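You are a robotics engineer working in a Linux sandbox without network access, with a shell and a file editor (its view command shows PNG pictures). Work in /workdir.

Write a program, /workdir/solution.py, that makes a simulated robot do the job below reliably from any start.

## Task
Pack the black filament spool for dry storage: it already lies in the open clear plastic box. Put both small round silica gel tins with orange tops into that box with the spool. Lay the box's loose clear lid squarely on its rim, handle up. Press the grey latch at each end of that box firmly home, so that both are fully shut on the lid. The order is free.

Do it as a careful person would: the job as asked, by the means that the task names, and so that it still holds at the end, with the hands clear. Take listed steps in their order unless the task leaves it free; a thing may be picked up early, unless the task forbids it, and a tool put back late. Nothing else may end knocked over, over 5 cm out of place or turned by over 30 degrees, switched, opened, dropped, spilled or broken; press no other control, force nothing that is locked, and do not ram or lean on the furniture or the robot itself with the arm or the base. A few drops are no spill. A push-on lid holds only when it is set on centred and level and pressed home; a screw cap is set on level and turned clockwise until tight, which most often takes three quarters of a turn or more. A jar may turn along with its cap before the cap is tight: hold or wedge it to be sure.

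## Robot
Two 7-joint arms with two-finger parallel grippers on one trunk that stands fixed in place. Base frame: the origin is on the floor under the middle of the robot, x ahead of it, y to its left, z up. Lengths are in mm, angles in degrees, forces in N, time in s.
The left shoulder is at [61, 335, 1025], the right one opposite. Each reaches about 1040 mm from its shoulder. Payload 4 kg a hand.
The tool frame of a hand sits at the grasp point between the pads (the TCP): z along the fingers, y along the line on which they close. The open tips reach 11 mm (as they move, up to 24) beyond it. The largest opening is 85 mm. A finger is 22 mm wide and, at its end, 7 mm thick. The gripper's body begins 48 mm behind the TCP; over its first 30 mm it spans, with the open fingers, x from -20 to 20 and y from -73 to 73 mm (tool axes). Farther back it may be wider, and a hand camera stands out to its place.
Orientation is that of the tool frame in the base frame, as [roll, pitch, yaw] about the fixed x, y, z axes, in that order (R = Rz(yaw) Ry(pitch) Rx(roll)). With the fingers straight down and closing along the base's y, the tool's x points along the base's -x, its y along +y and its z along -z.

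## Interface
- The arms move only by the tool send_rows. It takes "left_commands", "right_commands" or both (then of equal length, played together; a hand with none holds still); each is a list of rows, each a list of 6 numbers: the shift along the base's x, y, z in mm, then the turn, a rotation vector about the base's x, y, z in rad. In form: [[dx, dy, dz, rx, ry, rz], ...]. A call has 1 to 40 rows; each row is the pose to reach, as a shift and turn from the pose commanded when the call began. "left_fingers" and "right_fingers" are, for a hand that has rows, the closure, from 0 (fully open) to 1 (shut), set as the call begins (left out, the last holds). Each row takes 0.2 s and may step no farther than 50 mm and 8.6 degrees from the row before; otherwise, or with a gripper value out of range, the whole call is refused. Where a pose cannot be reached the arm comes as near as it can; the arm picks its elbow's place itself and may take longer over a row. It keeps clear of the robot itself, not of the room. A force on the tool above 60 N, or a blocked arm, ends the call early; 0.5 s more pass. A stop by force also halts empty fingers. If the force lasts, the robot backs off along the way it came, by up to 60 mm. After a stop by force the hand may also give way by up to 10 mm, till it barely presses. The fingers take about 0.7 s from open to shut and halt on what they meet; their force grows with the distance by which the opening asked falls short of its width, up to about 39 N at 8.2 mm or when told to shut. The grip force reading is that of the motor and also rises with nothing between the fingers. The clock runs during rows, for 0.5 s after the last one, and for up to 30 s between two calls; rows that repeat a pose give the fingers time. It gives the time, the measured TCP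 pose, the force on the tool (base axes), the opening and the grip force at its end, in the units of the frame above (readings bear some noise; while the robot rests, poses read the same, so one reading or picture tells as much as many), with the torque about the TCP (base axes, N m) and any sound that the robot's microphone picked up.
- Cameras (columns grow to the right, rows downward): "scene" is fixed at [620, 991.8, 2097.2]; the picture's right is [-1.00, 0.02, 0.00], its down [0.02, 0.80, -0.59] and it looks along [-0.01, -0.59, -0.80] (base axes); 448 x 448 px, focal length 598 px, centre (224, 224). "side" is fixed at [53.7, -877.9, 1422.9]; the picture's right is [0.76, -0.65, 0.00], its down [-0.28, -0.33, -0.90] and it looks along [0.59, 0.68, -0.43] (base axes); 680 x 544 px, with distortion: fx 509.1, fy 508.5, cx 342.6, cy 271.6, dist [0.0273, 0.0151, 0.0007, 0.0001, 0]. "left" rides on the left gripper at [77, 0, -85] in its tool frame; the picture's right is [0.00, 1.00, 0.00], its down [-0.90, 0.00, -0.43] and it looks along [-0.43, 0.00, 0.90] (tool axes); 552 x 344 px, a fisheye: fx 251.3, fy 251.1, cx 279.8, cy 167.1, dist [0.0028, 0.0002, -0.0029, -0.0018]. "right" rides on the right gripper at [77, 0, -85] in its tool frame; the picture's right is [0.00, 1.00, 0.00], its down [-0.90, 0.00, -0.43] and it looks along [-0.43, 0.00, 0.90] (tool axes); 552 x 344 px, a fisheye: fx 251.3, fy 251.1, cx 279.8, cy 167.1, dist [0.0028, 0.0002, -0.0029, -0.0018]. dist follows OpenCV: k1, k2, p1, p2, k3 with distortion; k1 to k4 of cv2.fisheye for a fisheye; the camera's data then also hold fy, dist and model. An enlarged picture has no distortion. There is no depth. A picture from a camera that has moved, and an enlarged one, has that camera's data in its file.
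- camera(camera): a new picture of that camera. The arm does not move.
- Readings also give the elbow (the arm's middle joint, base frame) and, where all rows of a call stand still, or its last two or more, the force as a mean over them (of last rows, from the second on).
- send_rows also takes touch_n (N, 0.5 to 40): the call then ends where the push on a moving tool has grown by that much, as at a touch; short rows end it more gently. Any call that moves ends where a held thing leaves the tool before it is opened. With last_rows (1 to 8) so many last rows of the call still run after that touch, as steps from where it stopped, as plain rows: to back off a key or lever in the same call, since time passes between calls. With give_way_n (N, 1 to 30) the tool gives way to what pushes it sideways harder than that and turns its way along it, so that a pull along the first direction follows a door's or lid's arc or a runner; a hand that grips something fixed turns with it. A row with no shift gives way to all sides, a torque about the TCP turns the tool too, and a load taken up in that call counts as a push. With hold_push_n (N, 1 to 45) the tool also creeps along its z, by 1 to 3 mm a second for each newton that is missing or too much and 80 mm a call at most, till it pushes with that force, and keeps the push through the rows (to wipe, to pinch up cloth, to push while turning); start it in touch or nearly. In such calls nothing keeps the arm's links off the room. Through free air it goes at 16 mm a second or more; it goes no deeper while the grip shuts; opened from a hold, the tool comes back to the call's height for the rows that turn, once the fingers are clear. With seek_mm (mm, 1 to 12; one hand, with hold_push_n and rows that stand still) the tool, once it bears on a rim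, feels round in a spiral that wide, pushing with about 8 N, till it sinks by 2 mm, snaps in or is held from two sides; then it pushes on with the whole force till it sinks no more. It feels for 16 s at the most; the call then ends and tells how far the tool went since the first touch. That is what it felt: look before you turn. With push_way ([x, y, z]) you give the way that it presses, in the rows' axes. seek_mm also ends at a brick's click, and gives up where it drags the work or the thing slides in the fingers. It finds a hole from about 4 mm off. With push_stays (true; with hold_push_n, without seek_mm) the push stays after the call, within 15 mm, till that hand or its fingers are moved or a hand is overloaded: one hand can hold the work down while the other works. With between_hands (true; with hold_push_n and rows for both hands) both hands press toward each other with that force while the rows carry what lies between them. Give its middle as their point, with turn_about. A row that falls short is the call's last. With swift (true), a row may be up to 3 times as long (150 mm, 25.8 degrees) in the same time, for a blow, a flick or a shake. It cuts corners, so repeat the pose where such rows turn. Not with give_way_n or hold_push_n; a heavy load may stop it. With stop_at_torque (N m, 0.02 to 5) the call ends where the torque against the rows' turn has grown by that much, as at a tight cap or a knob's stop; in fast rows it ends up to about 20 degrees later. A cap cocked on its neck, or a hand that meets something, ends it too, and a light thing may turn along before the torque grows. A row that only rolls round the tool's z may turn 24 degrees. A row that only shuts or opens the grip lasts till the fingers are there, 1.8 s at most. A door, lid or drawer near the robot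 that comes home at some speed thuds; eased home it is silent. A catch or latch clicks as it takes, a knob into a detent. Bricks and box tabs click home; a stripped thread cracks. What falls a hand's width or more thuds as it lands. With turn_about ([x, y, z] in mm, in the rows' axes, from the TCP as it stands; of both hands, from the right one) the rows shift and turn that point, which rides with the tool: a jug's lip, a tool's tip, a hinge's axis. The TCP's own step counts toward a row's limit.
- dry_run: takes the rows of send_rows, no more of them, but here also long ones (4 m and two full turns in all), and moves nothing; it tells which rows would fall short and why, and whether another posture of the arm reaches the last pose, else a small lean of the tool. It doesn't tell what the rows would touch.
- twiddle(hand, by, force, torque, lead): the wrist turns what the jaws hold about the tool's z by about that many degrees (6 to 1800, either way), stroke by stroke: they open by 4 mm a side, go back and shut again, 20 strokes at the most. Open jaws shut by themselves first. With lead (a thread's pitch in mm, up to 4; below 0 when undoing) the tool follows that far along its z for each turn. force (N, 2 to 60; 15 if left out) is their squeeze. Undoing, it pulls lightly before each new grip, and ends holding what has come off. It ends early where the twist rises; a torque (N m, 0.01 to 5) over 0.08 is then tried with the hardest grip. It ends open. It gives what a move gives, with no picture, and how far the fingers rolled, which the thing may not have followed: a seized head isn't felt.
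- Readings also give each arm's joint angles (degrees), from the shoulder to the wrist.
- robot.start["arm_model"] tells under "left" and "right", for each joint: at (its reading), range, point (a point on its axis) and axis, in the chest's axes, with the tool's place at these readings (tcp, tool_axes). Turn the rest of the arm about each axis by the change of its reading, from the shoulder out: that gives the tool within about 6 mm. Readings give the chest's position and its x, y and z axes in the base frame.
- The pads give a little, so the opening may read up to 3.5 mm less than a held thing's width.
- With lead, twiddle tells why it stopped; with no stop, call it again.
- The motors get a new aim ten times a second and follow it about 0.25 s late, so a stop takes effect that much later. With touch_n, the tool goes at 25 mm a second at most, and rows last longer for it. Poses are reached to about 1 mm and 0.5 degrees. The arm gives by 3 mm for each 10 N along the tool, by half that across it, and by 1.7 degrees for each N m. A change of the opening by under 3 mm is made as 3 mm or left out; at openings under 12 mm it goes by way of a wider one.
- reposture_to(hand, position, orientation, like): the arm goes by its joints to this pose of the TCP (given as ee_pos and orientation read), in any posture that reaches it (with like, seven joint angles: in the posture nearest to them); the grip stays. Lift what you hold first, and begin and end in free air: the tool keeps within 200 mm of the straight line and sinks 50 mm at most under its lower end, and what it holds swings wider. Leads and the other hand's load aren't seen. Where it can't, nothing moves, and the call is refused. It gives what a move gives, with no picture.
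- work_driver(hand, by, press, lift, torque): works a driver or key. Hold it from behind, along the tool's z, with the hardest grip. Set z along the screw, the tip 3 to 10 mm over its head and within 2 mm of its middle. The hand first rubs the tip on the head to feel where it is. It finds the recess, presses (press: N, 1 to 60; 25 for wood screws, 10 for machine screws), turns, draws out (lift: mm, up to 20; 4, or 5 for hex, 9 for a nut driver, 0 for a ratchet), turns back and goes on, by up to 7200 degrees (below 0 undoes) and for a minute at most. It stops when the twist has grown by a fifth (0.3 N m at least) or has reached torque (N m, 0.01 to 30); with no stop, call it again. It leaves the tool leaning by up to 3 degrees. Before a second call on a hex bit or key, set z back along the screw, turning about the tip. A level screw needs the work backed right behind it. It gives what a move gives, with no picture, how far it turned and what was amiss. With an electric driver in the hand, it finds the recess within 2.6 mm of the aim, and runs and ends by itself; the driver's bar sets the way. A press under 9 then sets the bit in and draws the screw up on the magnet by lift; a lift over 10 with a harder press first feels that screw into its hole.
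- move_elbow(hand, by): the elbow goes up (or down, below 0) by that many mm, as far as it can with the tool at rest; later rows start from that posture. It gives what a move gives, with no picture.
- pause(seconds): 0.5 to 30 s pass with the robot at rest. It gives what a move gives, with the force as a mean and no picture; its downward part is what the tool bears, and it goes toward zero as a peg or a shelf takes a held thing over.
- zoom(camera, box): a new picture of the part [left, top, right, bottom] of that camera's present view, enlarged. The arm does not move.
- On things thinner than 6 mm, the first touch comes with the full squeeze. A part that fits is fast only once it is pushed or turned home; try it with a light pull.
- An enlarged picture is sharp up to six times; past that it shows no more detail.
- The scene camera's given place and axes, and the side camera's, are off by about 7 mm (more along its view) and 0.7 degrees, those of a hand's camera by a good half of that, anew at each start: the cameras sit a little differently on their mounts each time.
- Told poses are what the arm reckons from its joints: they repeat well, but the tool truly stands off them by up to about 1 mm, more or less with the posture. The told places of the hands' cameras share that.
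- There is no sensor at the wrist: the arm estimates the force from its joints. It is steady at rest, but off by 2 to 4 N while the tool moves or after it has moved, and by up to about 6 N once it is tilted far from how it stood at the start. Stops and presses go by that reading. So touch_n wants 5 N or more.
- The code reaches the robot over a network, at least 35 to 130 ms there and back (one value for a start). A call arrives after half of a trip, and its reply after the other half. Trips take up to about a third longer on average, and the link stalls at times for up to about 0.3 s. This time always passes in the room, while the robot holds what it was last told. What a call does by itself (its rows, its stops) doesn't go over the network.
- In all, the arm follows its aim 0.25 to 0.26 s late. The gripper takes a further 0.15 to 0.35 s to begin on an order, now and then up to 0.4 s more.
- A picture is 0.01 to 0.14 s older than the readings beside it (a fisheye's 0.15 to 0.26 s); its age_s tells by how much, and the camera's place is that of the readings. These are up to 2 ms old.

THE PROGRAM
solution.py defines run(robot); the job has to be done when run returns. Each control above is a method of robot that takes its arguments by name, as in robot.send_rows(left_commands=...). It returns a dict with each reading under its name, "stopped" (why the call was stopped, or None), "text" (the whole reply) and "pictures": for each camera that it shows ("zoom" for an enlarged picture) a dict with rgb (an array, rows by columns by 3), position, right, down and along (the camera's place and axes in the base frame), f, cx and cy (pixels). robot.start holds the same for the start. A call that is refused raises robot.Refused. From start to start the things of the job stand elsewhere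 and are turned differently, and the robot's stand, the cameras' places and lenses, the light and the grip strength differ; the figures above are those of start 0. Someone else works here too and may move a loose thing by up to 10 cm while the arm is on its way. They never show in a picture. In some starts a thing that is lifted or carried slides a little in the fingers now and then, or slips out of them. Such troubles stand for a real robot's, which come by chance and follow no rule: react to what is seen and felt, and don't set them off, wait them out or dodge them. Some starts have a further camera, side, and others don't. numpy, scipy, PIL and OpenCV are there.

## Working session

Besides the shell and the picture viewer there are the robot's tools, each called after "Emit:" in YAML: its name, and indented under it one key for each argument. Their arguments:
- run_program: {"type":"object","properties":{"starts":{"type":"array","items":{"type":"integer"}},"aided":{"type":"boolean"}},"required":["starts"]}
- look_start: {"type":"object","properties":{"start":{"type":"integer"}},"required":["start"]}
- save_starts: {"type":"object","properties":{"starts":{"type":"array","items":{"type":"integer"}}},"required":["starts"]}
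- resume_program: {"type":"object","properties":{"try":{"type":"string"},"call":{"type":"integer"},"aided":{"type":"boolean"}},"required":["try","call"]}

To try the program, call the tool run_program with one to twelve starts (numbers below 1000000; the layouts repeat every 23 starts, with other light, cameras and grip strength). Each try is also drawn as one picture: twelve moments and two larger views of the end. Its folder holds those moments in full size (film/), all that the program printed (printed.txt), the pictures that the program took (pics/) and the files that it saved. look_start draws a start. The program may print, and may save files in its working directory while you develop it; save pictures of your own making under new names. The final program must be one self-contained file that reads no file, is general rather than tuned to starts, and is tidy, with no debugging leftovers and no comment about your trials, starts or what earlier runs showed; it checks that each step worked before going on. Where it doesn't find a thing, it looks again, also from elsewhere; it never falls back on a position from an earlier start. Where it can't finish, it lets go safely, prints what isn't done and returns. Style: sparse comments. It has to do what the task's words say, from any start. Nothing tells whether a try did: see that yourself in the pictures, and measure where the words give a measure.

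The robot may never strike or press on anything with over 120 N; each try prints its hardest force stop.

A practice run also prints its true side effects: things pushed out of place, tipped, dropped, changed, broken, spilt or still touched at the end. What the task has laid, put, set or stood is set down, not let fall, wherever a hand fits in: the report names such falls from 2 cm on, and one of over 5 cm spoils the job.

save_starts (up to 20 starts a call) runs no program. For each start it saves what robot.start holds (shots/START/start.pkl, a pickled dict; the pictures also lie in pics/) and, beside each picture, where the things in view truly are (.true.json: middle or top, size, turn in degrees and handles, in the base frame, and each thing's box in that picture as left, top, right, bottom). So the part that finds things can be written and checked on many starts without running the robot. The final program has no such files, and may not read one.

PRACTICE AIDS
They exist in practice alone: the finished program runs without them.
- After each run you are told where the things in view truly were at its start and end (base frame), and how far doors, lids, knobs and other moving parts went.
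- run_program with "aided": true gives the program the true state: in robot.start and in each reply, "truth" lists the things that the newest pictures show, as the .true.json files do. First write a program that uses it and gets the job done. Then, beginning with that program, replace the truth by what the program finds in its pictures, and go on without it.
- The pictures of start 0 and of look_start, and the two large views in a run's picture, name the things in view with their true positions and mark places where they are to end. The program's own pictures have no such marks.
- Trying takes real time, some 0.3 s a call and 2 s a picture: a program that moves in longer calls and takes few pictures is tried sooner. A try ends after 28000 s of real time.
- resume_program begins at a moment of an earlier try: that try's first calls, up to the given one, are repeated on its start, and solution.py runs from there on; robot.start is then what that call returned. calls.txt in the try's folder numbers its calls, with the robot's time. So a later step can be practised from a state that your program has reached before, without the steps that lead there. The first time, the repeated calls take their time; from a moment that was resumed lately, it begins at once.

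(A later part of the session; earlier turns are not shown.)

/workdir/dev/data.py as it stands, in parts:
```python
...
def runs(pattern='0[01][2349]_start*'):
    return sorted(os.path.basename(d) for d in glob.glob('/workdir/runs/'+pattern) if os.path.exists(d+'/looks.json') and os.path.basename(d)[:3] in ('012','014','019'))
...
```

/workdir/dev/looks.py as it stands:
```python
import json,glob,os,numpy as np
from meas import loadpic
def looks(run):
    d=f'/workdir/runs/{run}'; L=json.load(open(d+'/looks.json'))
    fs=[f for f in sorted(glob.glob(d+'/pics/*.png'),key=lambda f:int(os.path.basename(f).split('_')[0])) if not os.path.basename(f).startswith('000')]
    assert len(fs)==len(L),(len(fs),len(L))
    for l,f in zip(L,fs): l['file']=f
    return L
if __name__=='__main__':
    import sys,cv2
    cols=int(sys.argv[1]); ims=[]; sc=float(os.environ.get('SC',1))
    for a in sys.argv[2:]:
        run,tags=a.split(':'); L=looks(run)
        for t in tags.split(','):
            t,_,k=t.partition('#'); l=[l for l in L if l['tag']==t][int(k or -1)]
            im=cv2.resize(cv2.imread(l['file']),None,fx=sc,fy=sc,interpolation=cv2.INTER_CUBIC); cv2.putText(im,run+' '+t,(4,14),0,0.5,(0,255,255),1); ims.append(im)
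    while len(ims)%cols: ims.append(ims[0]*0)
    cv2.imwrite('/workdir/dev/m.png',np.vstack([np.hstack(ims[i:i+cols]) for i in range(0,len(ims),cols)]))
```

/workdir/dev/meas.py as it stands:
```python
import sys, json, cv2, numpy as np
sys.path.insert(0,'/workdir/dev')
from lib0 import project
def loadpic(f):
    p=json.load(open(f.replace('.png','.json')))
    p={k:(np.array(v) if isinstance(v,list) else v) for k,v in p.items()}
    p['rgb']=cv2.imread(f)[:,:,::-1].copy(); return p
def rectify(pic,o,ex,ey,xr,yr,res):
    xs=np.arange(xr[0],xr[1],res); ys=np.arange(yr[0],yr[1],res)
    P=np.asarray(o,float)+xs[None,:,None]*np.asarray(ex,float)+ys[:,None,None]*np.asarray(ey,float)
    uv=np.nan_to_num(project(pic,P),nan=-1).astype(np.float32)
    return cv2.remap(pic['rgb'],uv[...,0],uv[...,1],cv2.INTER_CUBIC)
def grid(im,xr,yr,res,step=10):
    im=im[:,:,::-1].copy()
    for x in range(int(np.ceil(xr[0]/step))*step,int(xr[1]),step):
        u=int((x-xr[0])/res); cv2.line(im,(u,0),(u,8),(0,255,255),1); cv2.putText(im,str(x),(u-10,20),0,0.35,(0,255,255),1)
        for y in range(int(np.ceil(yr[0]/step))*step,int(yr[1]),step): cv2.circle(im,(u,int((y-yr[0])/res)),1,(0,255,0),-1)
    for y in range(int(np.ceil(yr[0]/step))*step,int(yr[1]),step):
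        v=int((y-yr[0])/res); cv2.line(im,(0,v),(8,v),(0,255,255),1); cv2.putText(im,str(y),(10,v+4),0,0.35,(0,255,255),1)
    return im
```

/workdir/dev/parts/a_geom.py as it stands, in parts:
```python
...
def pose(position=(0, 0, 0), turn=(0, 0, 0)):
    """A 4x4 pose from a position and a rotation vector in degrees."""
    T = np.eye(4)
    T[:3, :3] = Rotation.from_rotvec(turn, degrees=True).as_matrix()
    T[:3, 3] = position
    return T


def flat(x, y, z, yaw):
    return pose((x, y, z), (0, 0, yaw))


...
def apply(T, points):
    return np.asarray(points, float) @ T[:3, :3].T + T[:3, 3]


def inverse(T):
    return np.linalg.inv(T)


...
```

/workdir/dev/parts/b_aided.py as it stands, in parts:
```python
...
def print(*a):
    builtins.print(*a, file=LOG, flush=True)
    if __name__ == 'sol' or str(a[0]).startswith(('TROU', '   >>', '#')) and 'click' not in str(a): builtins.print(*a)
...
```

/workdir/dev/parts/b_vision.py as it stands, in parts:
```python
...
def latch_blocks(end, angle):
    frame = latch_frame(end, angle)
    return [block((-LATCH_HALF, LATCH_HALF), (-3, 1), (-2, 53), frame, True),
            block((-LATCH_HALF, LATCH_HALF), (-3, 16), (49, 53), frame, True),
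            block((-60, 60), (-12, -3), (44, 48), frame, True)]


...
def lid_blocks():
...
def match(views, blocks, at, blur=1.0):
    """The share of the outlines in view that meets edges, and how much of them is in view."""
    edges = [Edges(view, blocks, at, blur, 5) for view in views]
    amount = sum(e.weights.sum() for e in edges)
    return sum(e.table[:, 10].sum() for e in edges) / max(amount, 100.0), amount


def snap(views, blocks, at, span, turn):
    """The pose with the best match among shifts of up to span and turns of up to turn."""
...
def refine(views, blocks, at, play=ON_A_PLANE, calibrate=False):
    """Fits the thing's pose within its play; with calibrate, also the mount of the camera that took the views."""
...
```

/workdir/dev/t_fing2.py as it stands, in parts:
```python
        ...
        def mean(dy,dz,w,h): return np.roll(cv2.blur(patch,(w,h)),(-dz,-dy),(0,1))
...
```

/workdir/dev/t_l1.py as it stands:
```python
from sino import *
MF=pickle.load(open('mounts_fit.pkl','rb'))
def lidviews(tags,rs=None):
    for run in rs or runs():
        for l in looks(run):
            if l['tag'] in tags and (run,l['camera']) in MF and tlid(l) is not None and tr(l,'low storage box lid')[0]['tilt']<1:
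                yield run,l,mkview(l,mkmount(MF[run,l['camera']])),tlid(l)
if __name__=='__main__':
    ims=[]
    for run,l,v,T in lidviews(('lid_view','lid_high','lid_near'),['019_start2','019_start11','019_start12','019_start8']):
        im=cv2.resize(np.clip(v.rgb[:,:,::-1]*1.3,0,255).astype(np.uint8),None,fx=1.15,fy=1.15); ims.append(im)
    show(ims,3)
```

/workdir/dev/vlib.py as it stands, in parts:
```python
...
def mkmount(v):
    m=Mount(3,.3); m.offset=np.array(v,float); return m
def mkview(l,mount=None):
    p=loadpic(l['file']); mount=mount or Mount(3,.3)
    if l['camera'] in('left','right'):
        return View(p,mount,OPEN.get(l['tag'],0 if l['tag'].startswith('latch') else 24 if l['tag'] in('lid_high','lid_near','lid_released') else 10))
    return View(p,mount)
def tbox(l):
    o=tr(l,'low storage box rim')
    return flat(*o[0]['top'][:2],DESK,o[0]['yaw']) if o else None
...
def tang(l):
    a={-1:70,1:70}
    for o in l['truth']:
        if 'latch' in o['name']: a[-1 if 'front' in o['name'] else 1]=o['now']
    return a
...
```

View /workdir/dev/m.png

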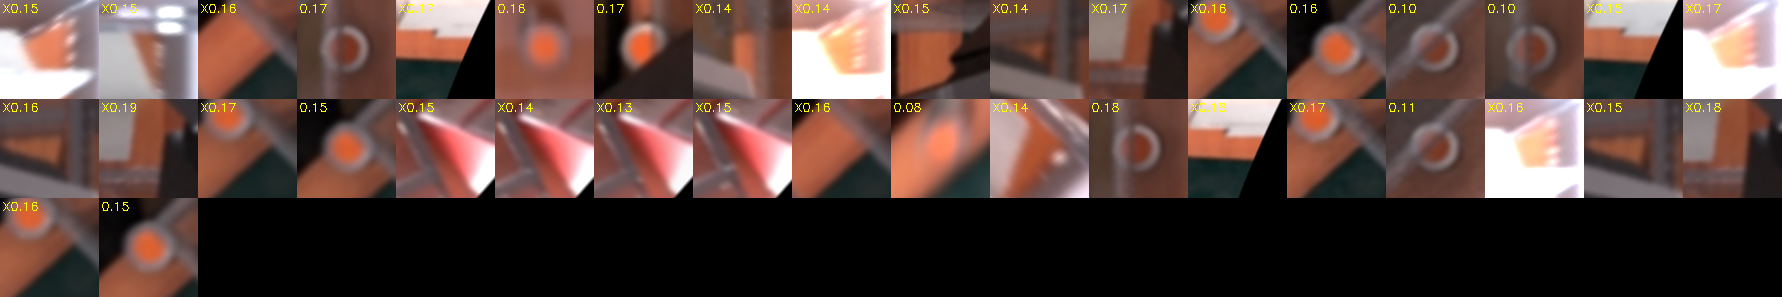

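```bash
cd /workdir/dev; cat > t_l6.py <<'E'
from t_l1 import *
bl=lid_blocks(); R=[]
noskirt=[b for b in bl if abs(abs(b[0][1,3])-247.25)>.1]
ridges=[b for b in bl if b[0][2,3]>15]
for run,l,v,T in lidviews(('lidded',)):
    B=tbox(l); lb=latch_blocks(-1,70)+latch_blocks(1,70)
    b=refine([v],lb,snap([v],lb,B@flat(5,-4,0,1),15,3)); o=[]
    for m in (noskirt,ridges):
        a=refine([v],m,snap([v],m,T@flat(7,-6,0,1.5),15,3)); o+=[err(a,b)-err(T,B),round(match([v],m,a)[0],2)]
    print(run,l['camera'][0],err(b,B),np.round(match([v],lb,b),2),*o); R.append(np.r_[err(b,B),o[0],o[2]])
print(np.mean(R,0),np.std(R,0))
for run in runs():
    for l in looks(run):
        if l['tag'] in('latch_shut_high',) and (run,l['camera']) in MF and tbox(l) is not None and run[:3]=='019':
            v=mkview(l,mkmount(MF[run,l['camera']])); B=tbox(l); e=1 if apply(inverse(B),v.pose[:3,3])[1]>0 else -1
            print(run,l['tag'],e,tang(l)[e],np.round([match([v],latch_blocks(e,a),B,1.3)[0] for a in (0,4,8,12,16,24,35,50,70)],2))
E
python3 t_l6.py; SC=1.15 python3 looks.py 3 '019_start2:lidded,latch_shut_high#0,latch_shut_high#1' '019_start11:lidded,latch_shut#0,latch_shut#1'
```

```text
012_start1 r [ 0.33  1.81 -0.13] [  0.55 169.22] [ 3.1  -0.42 -0.13] 0.59 [ 2.94 -0.33 -0.22] 0.62
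012_start3 r [0.95 1.37 0.22] [  0.53 168.95] [0.8  0.13 0.82] 0.44 [0.76 0.15 0.84] 0.47
012_start4 l [ 1.98 -1.07 -0.27] [  0.59 213.2 ] [-0.98  0.2   0.29] 0.75 [-0.91  0.15  0.25] 0.77
012_start5 r [-0.19  0.06 -0.15] [  0.53 171.08] [ 4.11  0.85 -0.12] 0.52 [ 4.24  0.89 -0.06] 0.55
012_start6 r [-0.12  0.34  0.32] [  0.56 171.02] [1.36 2.13 0.9 ] 0.57 [1.36 2.13 0.92] 0.6
014_start10 r [-0.51  1.2   0.08] [  0.52 168.95] [ 0.05 -0.61 -0.04] 0.59 [-0.03 -0.51  0.02] 0.62
014_start13 r [-0.05 -0.33 -0.01] [  0.55 165.08] [ 3.65  0.55 -0.19] 0.54 [ 3.82  0.51 -0.17] 0.56
014_start14 l [  2.   -13.63   0.21] [  0.36 204.27] [ 0.19 14.13  0.22] 0.68 [ 0.49 14.08  0.04] 0.69
014_start7 r [-0.13  0.4  -0.03] [  0.52 169.07] [ 1.22  1.77 -0.22] 0.45 [1.22 1.03 0.81] 0.52
019_start11 l [-0.04  3.21 -0.4 ] [  0.53 201.39] [ 1.29 -0.57  0.41] 0.62 [ 1.16 -0.48  0.38] 0.63
019_start12 r [0.12 0.92 0.22] [  0.53 169.07] [1.83 1.11 1.25] 0.46 [1.67 1.12 1.13] 0.49
019_start14 l [ 3.39 -0.17  0.07] [  0.52 203.6 ] [0.89 0.41 0.22] 0.7 [ 0.62  0.65 -0.03] 0.72
019_start2 r [-1.25  0.51  0.2 ] [  0.52 173.02] [ 2.7  -0.29 -0.2 ] 0.51 [ 2.43 -0.26 -0.34] 0.56
019_start8 r [-0.08  3.03  0.04] [  0.51 162.97] [ 1.19 -1.31  1.16] 0.49 [ 1.13 -1.3   1.1 ] 0.52
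019_start9 l [-0.67 -0.88  0.39] [  0.48 195.38] [0.27 2.08 0.16] 0.67 [ 0.22  2.11 -0.17] 0.69
[ 0.38 -0.22  0.05  1.44  1.34  0.3   1.41  1.33  0.3 ] [1.17 3.78 0.21 1.37 3.56 0.49 1.37 3.53 0.5 ]
019_start11 latch_shut_high 1 0.0 [ 0.6   0.42  0.17  0.11  0.05 -0.01 -0.01 -0.03 -0.02]
019_start12 latch_shut_high 1 0.0 [ 0.56  0.36  0.23  0.12  0.07 -0.11  0.    0.03  0.07]
019_start12 latch_shut_high -1 0.0 [ 0.56  0.31  0.18  0.16  0.01  0.03 -0.08  0.04  0.03]
019_start14 latch_shut_high 1 0.0 [ 0.57  0.37  0.17  0.1   0.   -0.01  0.02 -0.08 -0.05]
019_start2 latch_shut_high 1 0.0 [ 0.59  0.3   0.26  0.15  0.02 -0.04 -0.12 -0.07 -0.04]
019_start2 latch_shut_high -1 0.0 [ 0.71  0.61  0.25  0.19  0.1  -0.04 -0.12  0.    0.04]
019_start8 latch_shut_high 1 0.0 [ 0.6   0.47  0.27  0.15  0.03 -0.2  -0.01 -0.05 -0.03]
019_start8 latch_shut_high -1 0.0 [ 0.6   0.28  0.19  0.18  0.01  0.13 -0.11 -0.02  0.01]
019_start9 latch_shut_high 1 0.0 [0.65 0.39 0.24 0.18 0.07 0.15 0.   0.01 0.03]
```

View /workdir/dev/m.png

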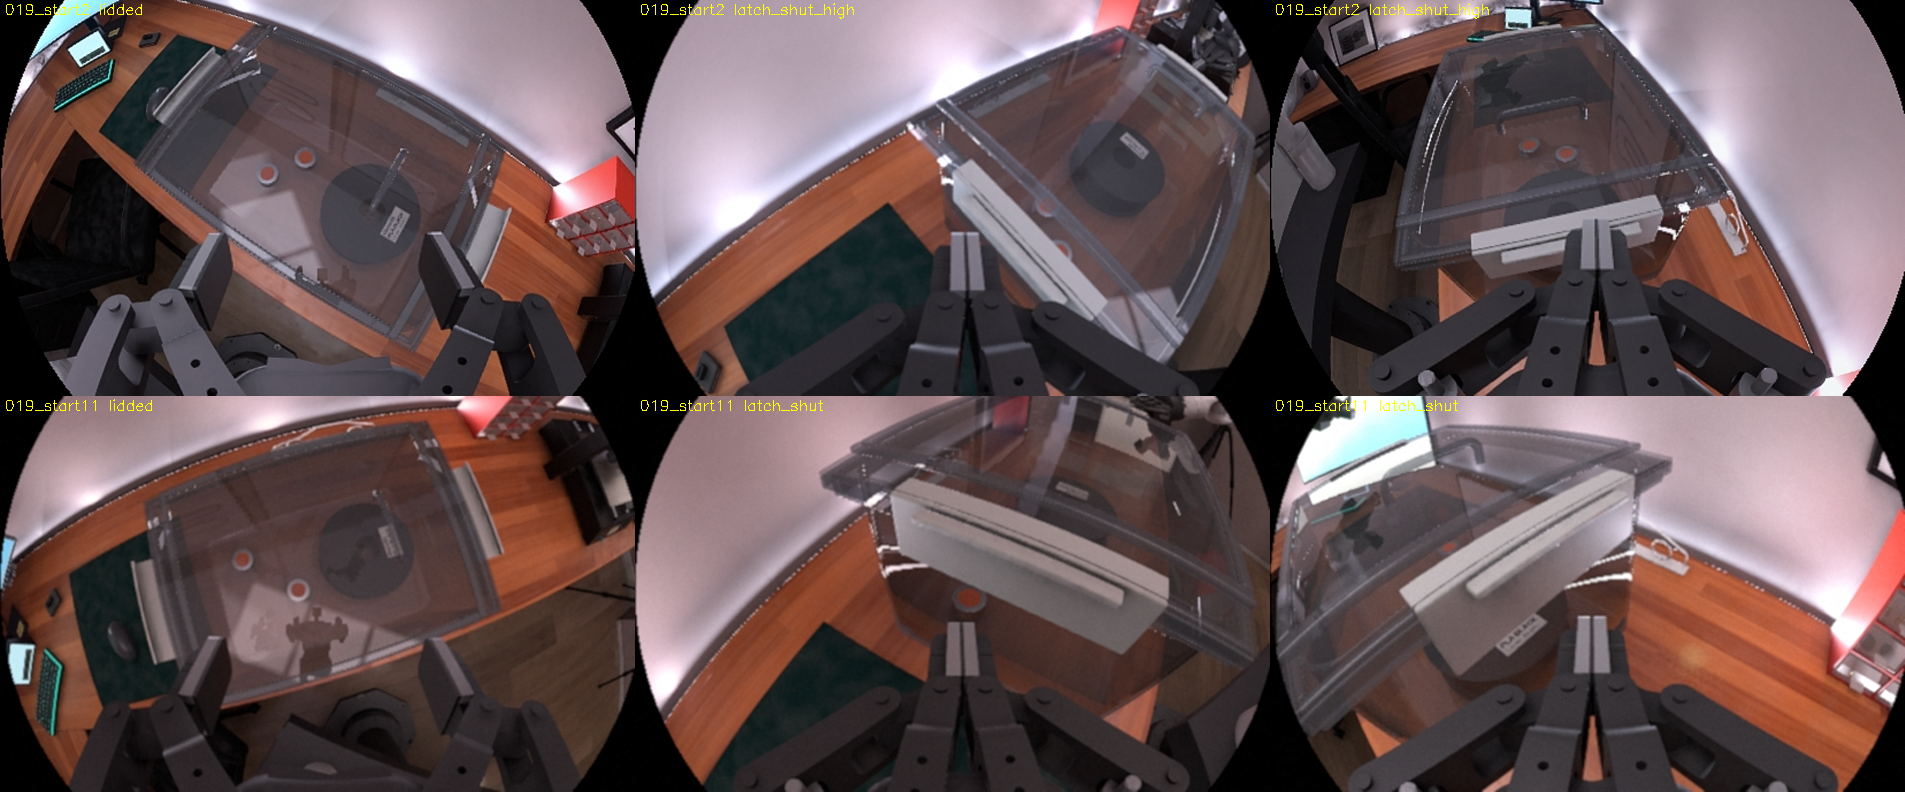

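```bash
cd /workdir; ls; ls dev dev/parts; wc dev/parts/*; cat dev/parts/a_geom.py
```

```text
dev
pics
runs
shots
solution.py
start0
dev:
callof.py
common.py
data.py
e_lever.py
e_rev.py
e_seat.py
exp.sh
fake.py
full.py
kin.py
lib0.py
log.txt
looks.json
looks.py
m.png
m1.png
m_left_0.png
m_left_1.png
m_right_0.png
m_right_1.png
m_scene_0.png
m_scene_1.png
m_side_0.png
m_side_1.png
meas.py
mont.py
mounts_fit.pkl
mounts_tin.pkl
o0.txt
o1.txt
parts
sino.py
t_c0.py
t_c1.py
t_c2.py
t_fing.py
t_fing2.py
t_grey.py
t_ik.py
t_ik2.py
t_l1.py
t_l2.py
t_l3.py
t_l4.py
t_l5.py
t_l6.py
t_latchpic.py
t_mount.py
t_shape.py
t_tin.py
t_tin2.py
t_tin3.py
t_tin4.py
t_tin5.py
t_tin6.py
t_v1.py
t_v2.py
t_v3.py
tomo.py
tri.py
vlib.py

dev/parts:
a_geom.py
b_aided.py
b_vision.py
c_motion.py
d_job.py
  120   486  3422 dev/parts/a_geom.py
   44   234  2252 dev/parts/b_aided.py
  290  2087 15660 dev/parts/b_vision.py
  256  1687 13736 dev/parts/c_motion.py
  471  2735 24580 dev/parts/d_job.py
 1181  7229 59650 total
"""Puts both silica gel tins into the storage box, lays the lid on and presses both latches home."""
import itertools

import cv2
import numpy as np
from scipy.linalg import block_diag
from scipy.ndimage import gaussian_filter1d, minimum_filter, minimum_filter1d
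from scipy.spatial.transform import Rotation

# Box frame: origin under its middle, x across, y along. Lid frame: likewise, with the handle at -y.
DESK = 740.0
BOX_HALF = np.array([166.5, 244.0])
FLOOR_HALF = np.array([142.5, 215.0])
RIM, FLOOR = 240.0, 4.0
PIVOT_Y, PIVOT_Z, LATCH_HALF, LATCH_OPEN = 252.0, 200.0, 85.5, 70.0
LID_HALF = np.array([171.5, 249.0])
SKIRT, LID_TOP = 12.0, 15.0
HANDLE_Y, HANDLE_Z, POST = -100.0, 43.0, 50.0
TIN_RADIUS, TIN_HEIGHT = 24.0, 22.0
SPOOL_RADIUS, SPOOL_TOP = 100.0, 66.0
TRAVEL = DESK + RIM + 130
UP = np.array([0.0, 0.0, 1.0])


class Trouble(Exception):
    """A step did not work out."""


def pose(position=(0, 0, 0), turn=(0, 0, 0)):
    """A 4x4 pose from a position and a rotation vector in degrees."""
    T = np.eye(4)
    T[:3, :3] = Rotation.from_rotvec(turn, degrees=True).as_matrix()
    T[:3, 3] = position
    return T


def flat(x, y, z, yaw):
    return pose((x, y, z), (0, 0, yaw))


def tool(position, heading, lean, roll=0.0):
    """Fingers down, camera towards the heading, then the tips leant that way and rolled to its left."""
    return (flat(*position, heading) @ pose(turn=(roll, 0, 0)) @ pose(turn=(0, -lean, 0))
            @ np.diag([1.0, -1.0, -1.0, 1.0]))


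def shifted(T, by):
    return pose(by) @ T


def raised(T, z):
    return shifted(T, (z - T[2, 3]) * UP)


def drawn_back(T, z):
    """The tool pose drawn back along its fingers to that height."""
    return shifted(T, T[:3, 2] * (z - T[2, 3]) / T[2, 2])


def apply(T, points):
    return np.asarray(points, float) @ T[:3, :3].T + T[:3, 3]


def inverse(T):
    return np.linalg.inv(T)


def yaw_of(T):
    return np.degrees(np.arctan2(T[1, 0], T[0, 0]))


def tilt_of(T):
    return np.degrees(np.arccos(np.clip(T[2, 2], -1, 1)))


def bearing(v):
    return np.degrees(np.arctan2(v[1], v[0]))


def towards(heading):
    return np.array([np.cos(np.radians(heading)), np.sin(np.radians(heading)), 0.0])


def wrap(angle):
    return (angle + 180.0) % 360.0 - 180.0


def difference(A, B):
    """Shift and rotation vector (rad) from A to B; either may be a stack of poses."""
    turn = B[..., :3, :3] @ np.swapaxes(A[..., :3, :3], -1, -2)
    return B[..., :3, 3] - A[..., :3, 3], Rotation.from_matrix(turn).as_rotvec()


def apart(A, B):
    shift, turn = difference(A, B)
    return np.linalg.norm(shift, axis=-1), np.degrees(np.linalg.norm(turn, axis=-1))


def between(A, B, share):
    shift, turn = difference(A, B)
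    T = np.array(A)
    T[..., :3, 3] += share * shift
    T[..., :3, :3] = Rotation.from_rotvec(share * turn).as_matrix() @ A[..., :3, :3]
    return T


def outline(half, z=0.0, count=9):
    along = np.linspace(-1, 1, count)
    unit = [(a, s) for s in (-1, 1) for a in along] + [(s, a) for s in (-1, 1) for a in along]
    return np.c_[np.array(unit) * half, np.full(len(unit), z)]


def latch_frame(end, angle):
    """In the box frame: origin on the hinge, y inward and z up the plate of the latch at that end."""
    return flat(0, end * PIVOT_Y, PIVOT_Z, 90 * (end + 1)) @ pose(turn=(angle, 0, 0))


CAMERA_LEAN = 25.4
CAMERA = pose((77, 0, -85), (0, -CAMERA_LEAN, 0)) @ pose(turn=(0, 0, 90))
```

```bash
cd /workdir; cat dev/parts/b_vision.py
```

```text
def block(x, y, z, frame=np.eye(4), opaque=False):
    """A block from its ranges in a frame: its pose, its half size and whether it is opaque."""
    low, high = np.array([x, y, z], float).T
    return frame @ pose((low + high) / 2), abs(high - low) / 2, opaque


def latch_blocks(end, angle):
    frame = latch_frame(end, angle)
    return [block((-LATCH_HALF, LATCH_HALF), (-3, 1), (-2, 53), frame, True),
            block((-LATCH_HALF, LATCH_HALF), (-3, 16), (49, 53), frame, True),
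            block((-60, 60), (-12, -3), (44, 48), frame, True)]


def box_blocks(angles):
    (x, y), z = BOX_HALF - 1.2, (RIM - 6, RIM - 1)
    bars = [block((s * x, s * (x - 8.5)), (-y, y), z) for s in (-1, 1)]
    bars += [block((-x, x), (s * y, s * (y - 8.5)), z) for s in (-1, 1)]
    return bars + [b for end in (-1, 1) for b in latch_blocks(end, angles[end])]


def handle_blocks():
    y = (HANDLE_Y - 4, HANDLE_Y + 4)
    return [block((-40, 40), y, (HANDLE_Z - 3, HANDLE_Z + 3))] + [block((s * 45, s * 53), y, (LID_TOP, 36)) for s in (-1, 1)]


def lid_blocks():
    (x, y), blocks = LID_HALF, handle_blocks()
    for s in (-1, 1):
        blocks += [block((s * 156, s * 170.3), (-212, 212), (16, 21)), block((-x, x), (s * 199, s * 212.5), (17, 22)),
                   block((-x, x), (s * (y - 3.5), s * y), (2, LID_TOP))]
        blocks += [block((s * (x - 6), s * x), (t * 212, t * y), (2, LID_TOP)) for t in (-1, 1)]
    return blocks


def crosses(eye, points, blocks):
    """Whether the sight line to each point meets one of the blocks: before the point, and anywhere."""
    before, anywhere = np.zeros((2, len(points)), bool)
    for frame, half, _ in blocks:
        start = apply(inverse(frame), eye)
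        way = apply(inverse(frame), points) - start + 1e-9
        ends = np.stack([(-half - start) / way, (half - start) / way])
        enter, leave = ends.min(0).max(1), ends.max(0).min(1)
        anywhere |= enter < leave
        before |= (enter < leave) & (enter < 1)
    return before, anywhere


def silhouette(blocks, eye, spacing=8.0):
    """Points on the blocks' outlines as seen from the eye: place, direction, way inward and opacity."""
    parts = []
    for frame, half, opaque in blocks:
        local = apply(inverse(frame), eye)
        for axis, first, second in itertools.product(range(3), (-1, 1), (-1, 1)):
            corner = half * np.roll([0, first, second], axis)
            if half[axis] >= spacing and (local * corner > corner ** 2).sum() == 1:
                count = int(2 * half[axis] / spacing)
                along = (np.arange(count) - (count - 1) / 2)[:, None] * spacing * frame[:3, axis]
                inward = -frame[:3, :3] @ corner / np.linalg.norm(corner)
                parts.append(np.c_[apply(frame, corner) + along, np.tile([*frame[:3, axis], *inward, opaque], (count, 1))])
    points, ways, inward, opaque = np.split(np.concatenate(parts), [3, 6, 9], axis=1)
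    opaque = opaque[:, 0] > 0
    sight = points - eye
    outward = np.cross(ways, sight)
    outward *= -np.sign((outward * inward).sum(1, keepdims=True)) / np.linalg.norm(outward, axis=1, keepdims=True)
    before, anywhere = crosses(eye, points + 1.5 * outward, [b for b in blocks if b[2]])
    shown = ~np.where(opaque, anywhere, before)
    return points[shown], ways[shown], -outward[shown], opaque[shown]


class Mount:
    """How a camera sits off its told place: shift and turn, with what is expected of them and how firmly."""

    def __init__(self, shift, turn):
        self.offset, self.expected = np.zeros((2, 6))
        self.firmness = np.diag(np.repeat([shift, turn], 3) ** -2.0) * PRIOR

    def use_fingers(self, view):
        """Takes in where the light strips on the open fingers lie in a hand camera's picture."""
        for side in (-1, 1):
            strip = np.array([11, side * 46.2, -8.6])
            y, z = np.meshgrid(np.arange(-88, 89) / 4, np.arange(-168, 169) / 4)
            pixels = view.pixels(apply(inverse(CAMERA), strip + np.stack([0 * y, y, z], -1)))
            patch = sample(view.light, pixels)

            def edge(size, axis, inside, outside):
                mean = cv2.blur(patch, size)
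                return np.sqrt(np.maximum(0, np.roll(mean, inside, axis) - np.roll(mean, outside, axis)))

            score = sum(edge((7, 131), 1, 7 * s, 16 * s) + 0.6 * edge((17, 7), 0, 65 * s, 75 * s) for s in (-1, 1))
            score = cv2.GaussianBlur(score, (0, 0), 1.5)[80:-80, 20:-20]
            if score.max() > 1.5:
                seen = pixels[80:-80, 20:-20].reshape(-1, 2)[score.argmax()]
                told, *moved = (view.pixels(apply(inverse(CAMERA @ N), strip)) for N in [np.eye(4), *NUDGES])
                slopes = 100 * (np.array(moved) - told)
                firmness = self.firmness + FW * slopes @ slopes.T
                self.expected = np.linalg.solve(firmness, self.firmness @ self.expected + FW * slopes @ (seen - told))
                self.offset, self.firmness = self.expected, firmness


class View:
    """A picture with its camera. Clear plastic shows as a pull towards grey, a latch as a light patch."""

    def __init__(self, picture, mount, opening=None):
        self.picture, self.mount = picture, mount
        self.told = np.eye(4)
        self.told[:3] = np.array([picture[k] for k in ('right', 'down', 'along', 'position')], float).T
        self.free = np.zeros(picture['rgb'].shape[:2], np.uint8)
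        self.free[3:-3, 3:-3] = 1
        if picture.get('model') == 'fisheye':
            rows, columns = np.indices(self.free.shape)
            self.free[np.hypot(columns - picture['cx'], rows - picture['cy']) > 1.06 * picture['f']] = 0
        if opening is not None:
            for *centre, radius in hand_balls(opening):
                place = apply(inverse(CAMERA), centre)
                if place[2] > 20:
                    size = picture['f'] * np.arcsin(min(1.0, (radius + 4) / np.linalg.norm(place)))
                    cv2.circle(self.free, tuple(int(v) for v in self.pixels(place)), int(size), 0, -1)
        rgb = cv2.GaussianBlur(picture['rgb'].astype(np.float32), (0, 0), 0.7)
        self.rgb = rgb * np.float32(85 / max(np.median(rgb.mean(-1)[self.free > 0]), 5))
        tint = self.rgb - GREY
        tint -= LUM * tint.mean(-1, keepdims=True)
        self.veil = -np.log(np.linalg.norm(tint, axis=-1) + SOFT)
        self.light = np.log(self.rgb.min(-1) + 15)

    @property
    def pose(self):
        return self.told @ pose(*self.mount.offset.reshape(2, 3))

    def pixels(self, local):
        """Where points that are given in the camera's frame lie in the picture."""
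        picture, (x, y, z) = self.picture, np.moveaxis(local, -1, 0)
        if picture.get('model') == 'fisheye':
            radius = np.hypot(x, y) + 1e-9
            angle = np.minimum(np.arctan2(radius, z), 1.5)
            scale = angle * np.polyval([*picture['dist'][::-1], 1], angle ** 2) / radius
            x, y = x * scale, y * scale
        else:
            x, y = np.clip(np.array([x, y]) / np.maximum(z, 1), -1.5, 1.5)
            if picture.get('dist') is not None:
                (k1, k2, p1, p2, k3), r2 = picture['dist'], np.minimum(x * x + y * y, 1)
                gain = 1 + r2 * (k1 + r2 * (k2 + r2 * k3))
                x, y = x * gain + 2 * p1 * x * y + p2 * (r2 + 2 * x * x), y * gain + 2 * p2 * x * y + p1 * (r2 + 2 * y * y)
        return np.stack([picture['cx'] + picture['f'] * x, picture['cy'] + picture.get('fy', picture['f']) * y], -1) - HALF

    def project(self, points):
        return self.pixels(apply(inverse(self.pose), points))


def sample(image, pixels):
    pixels = pixels.astype(np.float32)
    grid = pixels.reshape(len(pixels), -1, 2)
    return cv2.remap(image, grid, None, cv2.INTER_LINEAR).reshape(pixels.shape[:-1] + image.shape[2:])


class Edges:
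    """How well a thing's outlines meet the edges in a view, for small changes of the thing's and the camera's pose."""

    def __init__(self, view, blocks, at, blur, reach):
        to_camera = inverse(view.pose) @ at
        points, ways, inward, opaque = silhouette(blocks, inverse(to_camera)[:3, 3])
        local = apply(to_camera, points)
        pixels = view.pixels(local)
        tangents = view.pixels(apply(to_camera, points + ways)) - pixels
        normals = tangents[:, ::-1] * (1, -1) / (np.linalg.norm(tangents, axis=1, keepdims=True) + 1e-9)
        normals *= np.sign((normals * (view.pixels(apply(to_camera, points + inward)) - pixels)).sum(1, keepdims=True))
        offsets = np.arange(-reach, reach + 0.1, 0.5)
        grid = (pixels[:, None, None] + np.array([-3, -1, 1, 3])[:, None, None] * tangents[:, None, None]
                + offsets[:, None] * normals[:, None, None])
        values = np.where(opaque[:, None], sample(view.light, grid).mean(1), sample(view.veil, grid).mean(1))
        steps = gaussian_filter1d(values, 2 * blur, order=1, mode='nearest') * 5 * blur
        free = minimum_filter1d(sample(view.free, pixels[:, None] + offsets[:, None] * normals[:, None]), 7, mode='nearest')
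        weights = np.where(opaque, 2.0, 1.0) * np.minimum(1, 2.5 * np.linalg.norm(tangents, axis=1))
        self.table = steps / np.hypot(steps, 0.3) * free * weights[:, None]
        self.weights, self.reach, self.pixels, self.opaque = weights * free[:, len(offsets) // 2], reach, pixels, opaque
        self.points = points
        moved = [apply(to_camera @ N, points) for N in NUDGES] + [apply(inverse(N), local) for N in NUDGES]
        self.slopes = 100 * ((view.pixels(np.array(moved)) - pixels) * normals).sum(-1).T

    def read(self, offsets):
        """The match of each point at these offsets, and its slope."""
        place = np.clip(2 * (offsets + self.reach), 0, self.table.shape[1] - 1.001)
        index, rows = place.astype(int), np.arange(len(self.table))
        low, high = self.table[rows, index], self.table[rows, index + 1]
        return low + (place - index) * (high - low), 2 * (high - low)


ON_A_PLANE = (100, 100, 0.001, 0.001, 0.001, 30)
NUDGES = [pose(*(0.01 * unit).reshape(2, 3)) for unit in np.eye(6)]


def match(views, blocks, at, blur=1.0):
    """The share of the outlines in view that meets edges, and how much of them is in view."""
    edges = [Edges(view, blocks, at, blur, 5) for view in views]
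    amount = sum(e.weights.sum() for e in edges)
    return sum(e.table[:, 10].sum() for e in edges) / max(amount, 100.0), amount


def snap(views, blocks, at, span, turn):
    """The pose with the best match among shifts of up to span and turns of up to turn."""
    shifts = np.linspace(-span, span, 2 * int(span / 3) + 1)
    grid = np.array(list(itertools.product(shifts, shifts, np.linspace(-turn, turn, 2 * int(turn / 0.8) + 1))))
    scores = 0
    for view in views:
        edges = Edges(view, blocks, at, 1.5, 30)
        scores = scores + edges.read(grid @ edges.slopes[:, [0, 1, 5]].T)[0].sum(1)
    x, y, yaw = grid[np.argmax(scores)]
    return at @ flat(x, y, 0, yaw)


def refine(views, blocks, at, play=ON_A_PLANE, calibrate=False):
    """Fits the thing's pose within its play; with calibrate, also the mount of the camera that took the views."""
    mount, strain = views[0].mount, np.zeros(12)
    firmness = block_diag(np.diag(np.array(play) ** -2.0), mount.firmness if calibrate else 1e9 * np.eye(6))
    strain[6:] = (mount.offset - mount.expected) * calibrate
    for blur in BLURS:
        edges, change = [Edges(view, blocks, at, blur, 10) for view in views], np.zeros(12)
        curvature = firmness + sum(e.slopes.T * e.weights @ e.slopes for e in edges) / (2 * blur ** 2)
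        for _ in range(20):
            pull = sum(e.read(e.slopes @ change)[1] @ e.slopes for e in edges)
            change += np.linalg.solve(curvature, pull - firmness @ (strain + change))
        strain += change
        at = at @ pose(change[:3], change[3:6])
        mount.offset = mount.offset + change[6:] * calibrate
    return at


def plan_view(view, image, centre, half, step):
    """The image as it lies on the level plane through centre, x along the columns; also what of it is in view."""
    line = np.arange(-(half // step), half // step + 1) * step
    points = np.stack(np.broadcast_arrays(line, line[:, None], 0.0), -1) + centre
    pixels = view.project(points)
    return sample(image, pixels), sample(view.free, pixels) > 0, points


def search(view, blocks, z, level, centre, half):
    """Likely poses at height z of a thing that is much alike at both ends and has its main outline at that level."""
    step, size, fields = 4.0, 85, []
    centre = np.array([*centre[:2], level])
    for image in (view.veil, view.light):
        plan, free, points = plan_view(view, image, centre, half + size * step, step)
        slope = np.stack(np.gradient(cv2.GaussianBlur(plan, (0, 0), 0.8))[::-1], -1)
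        fields.append(slope / np.hypot(np.linalg.norm(slope, axis=-1, keepdims=True), 0.1) * minimum_filter(free, 5)[..., None])
    fields, eye, yaws, scores = np.concatenate(fields, -1).astype(np.float32), view.pose[:3, 3], range(0, 180, 2), []
    for yaw in yaws:
        at = flat(*centre[:2], z, yaw)
        edge, _, inward, opaque = silhouette(blocks, apply(inverse(at), eye))
        rays = apply(at, [edge, edge + inward]) - eye
        edge, inner = ((eye + rays * (level - eye[2]) / rays[..., 2:] - centre) / step)[..., :2]
        columns, rows = np.clip(np.rint(edge).astype(int) + size, 0, 2 * size).T
        kernel = np.zeros((2 * size + 1, 2 * size + 1, 2, 2), np.float32)
        np.add.at(kernel, (rows, columns, opaque.astype(int)),
                  (inner - edge) / np.linalg.norm(inner - edge, axis=1, keepdims=True) * (1 + opaque[:, None]))
        scores.append(cv2.matchTemplate(fields, kernel.reshape(len(kernel), -1, 4), cv2.TM_CCORR))
    best, points = np.argmax(scores, 0), points[size:-size, size:-size]
    return [flat(*points[p][:2], z, yaws[best[p]]) for p in peaks(np.max(scores, 0), 0, 9)[:5]]


def ring(inner, outer, step, sectors=1):
    """Averaging kernels for the sectors of a ring."""
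    line = np.arange(-(outer // step), outer // step + 1) * step
    radius, sector = np.hypot(line, line[:, None]), (bearing((line, line[:, None])) + 180) * sectors // 360 % sectors
    kernels = [((radius >= inner) & (radius <= outer) & (sector == k)).astype(np.float32) for k in range(sectors)]
    return [k / k.sum() for k in kernels]


def peaks(score, least, spacing):
    rows, columns = np.nonzero((score >= least) & (score == cv2.dilate(score, np.ones((spacing, spacing)))))
    return sorted(zip(rows, columns), key=lambda p: -score[p])


def find_tins(view, centre, half):
    """Orange discs in silver rings at the height of centre: their middles and scores, the best first."""
    rgb = view.rgb
    orange = (rgb[..., 0] - rgb[..., 2]) / (rgb[..., 0] + rgb[..., 2] + 30)
    plan, free, points = plan_view(view, orange, centre, half, 2.0)
    plan = np.where(free, plan, 0.15).astype(np.float32)
    inside = np.min([cv2.filter2D(plan, -1, k) for k in ring(0, 13, 2.0, 4)], 0)
    around = np.sort([cv2.filter2D(plan, -1, k) for k in ring(19, 23, 2.0, 8)], 0)
    score, found = np.where(free, inside - around[-2], 0), []
    for peak in peaks(score, 0.08, 19)[:6]:
        place = points[peak]
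        for _ in range(3):
            patch, _, near = plan_view(view, orange, place, 21, 0.5)
            share = np.clip((patch - around[4][peak]) / (inside[peak] - around[4][peak]) * 2 - 0.5, 0, 1)
            share *= np.linalg.norm(near - place, axis=-1) < 20
            place = (near * share[..., None]).sum((0, 1)) / share.sum()
        found.append((place, float(score[peak])))
    return found
```

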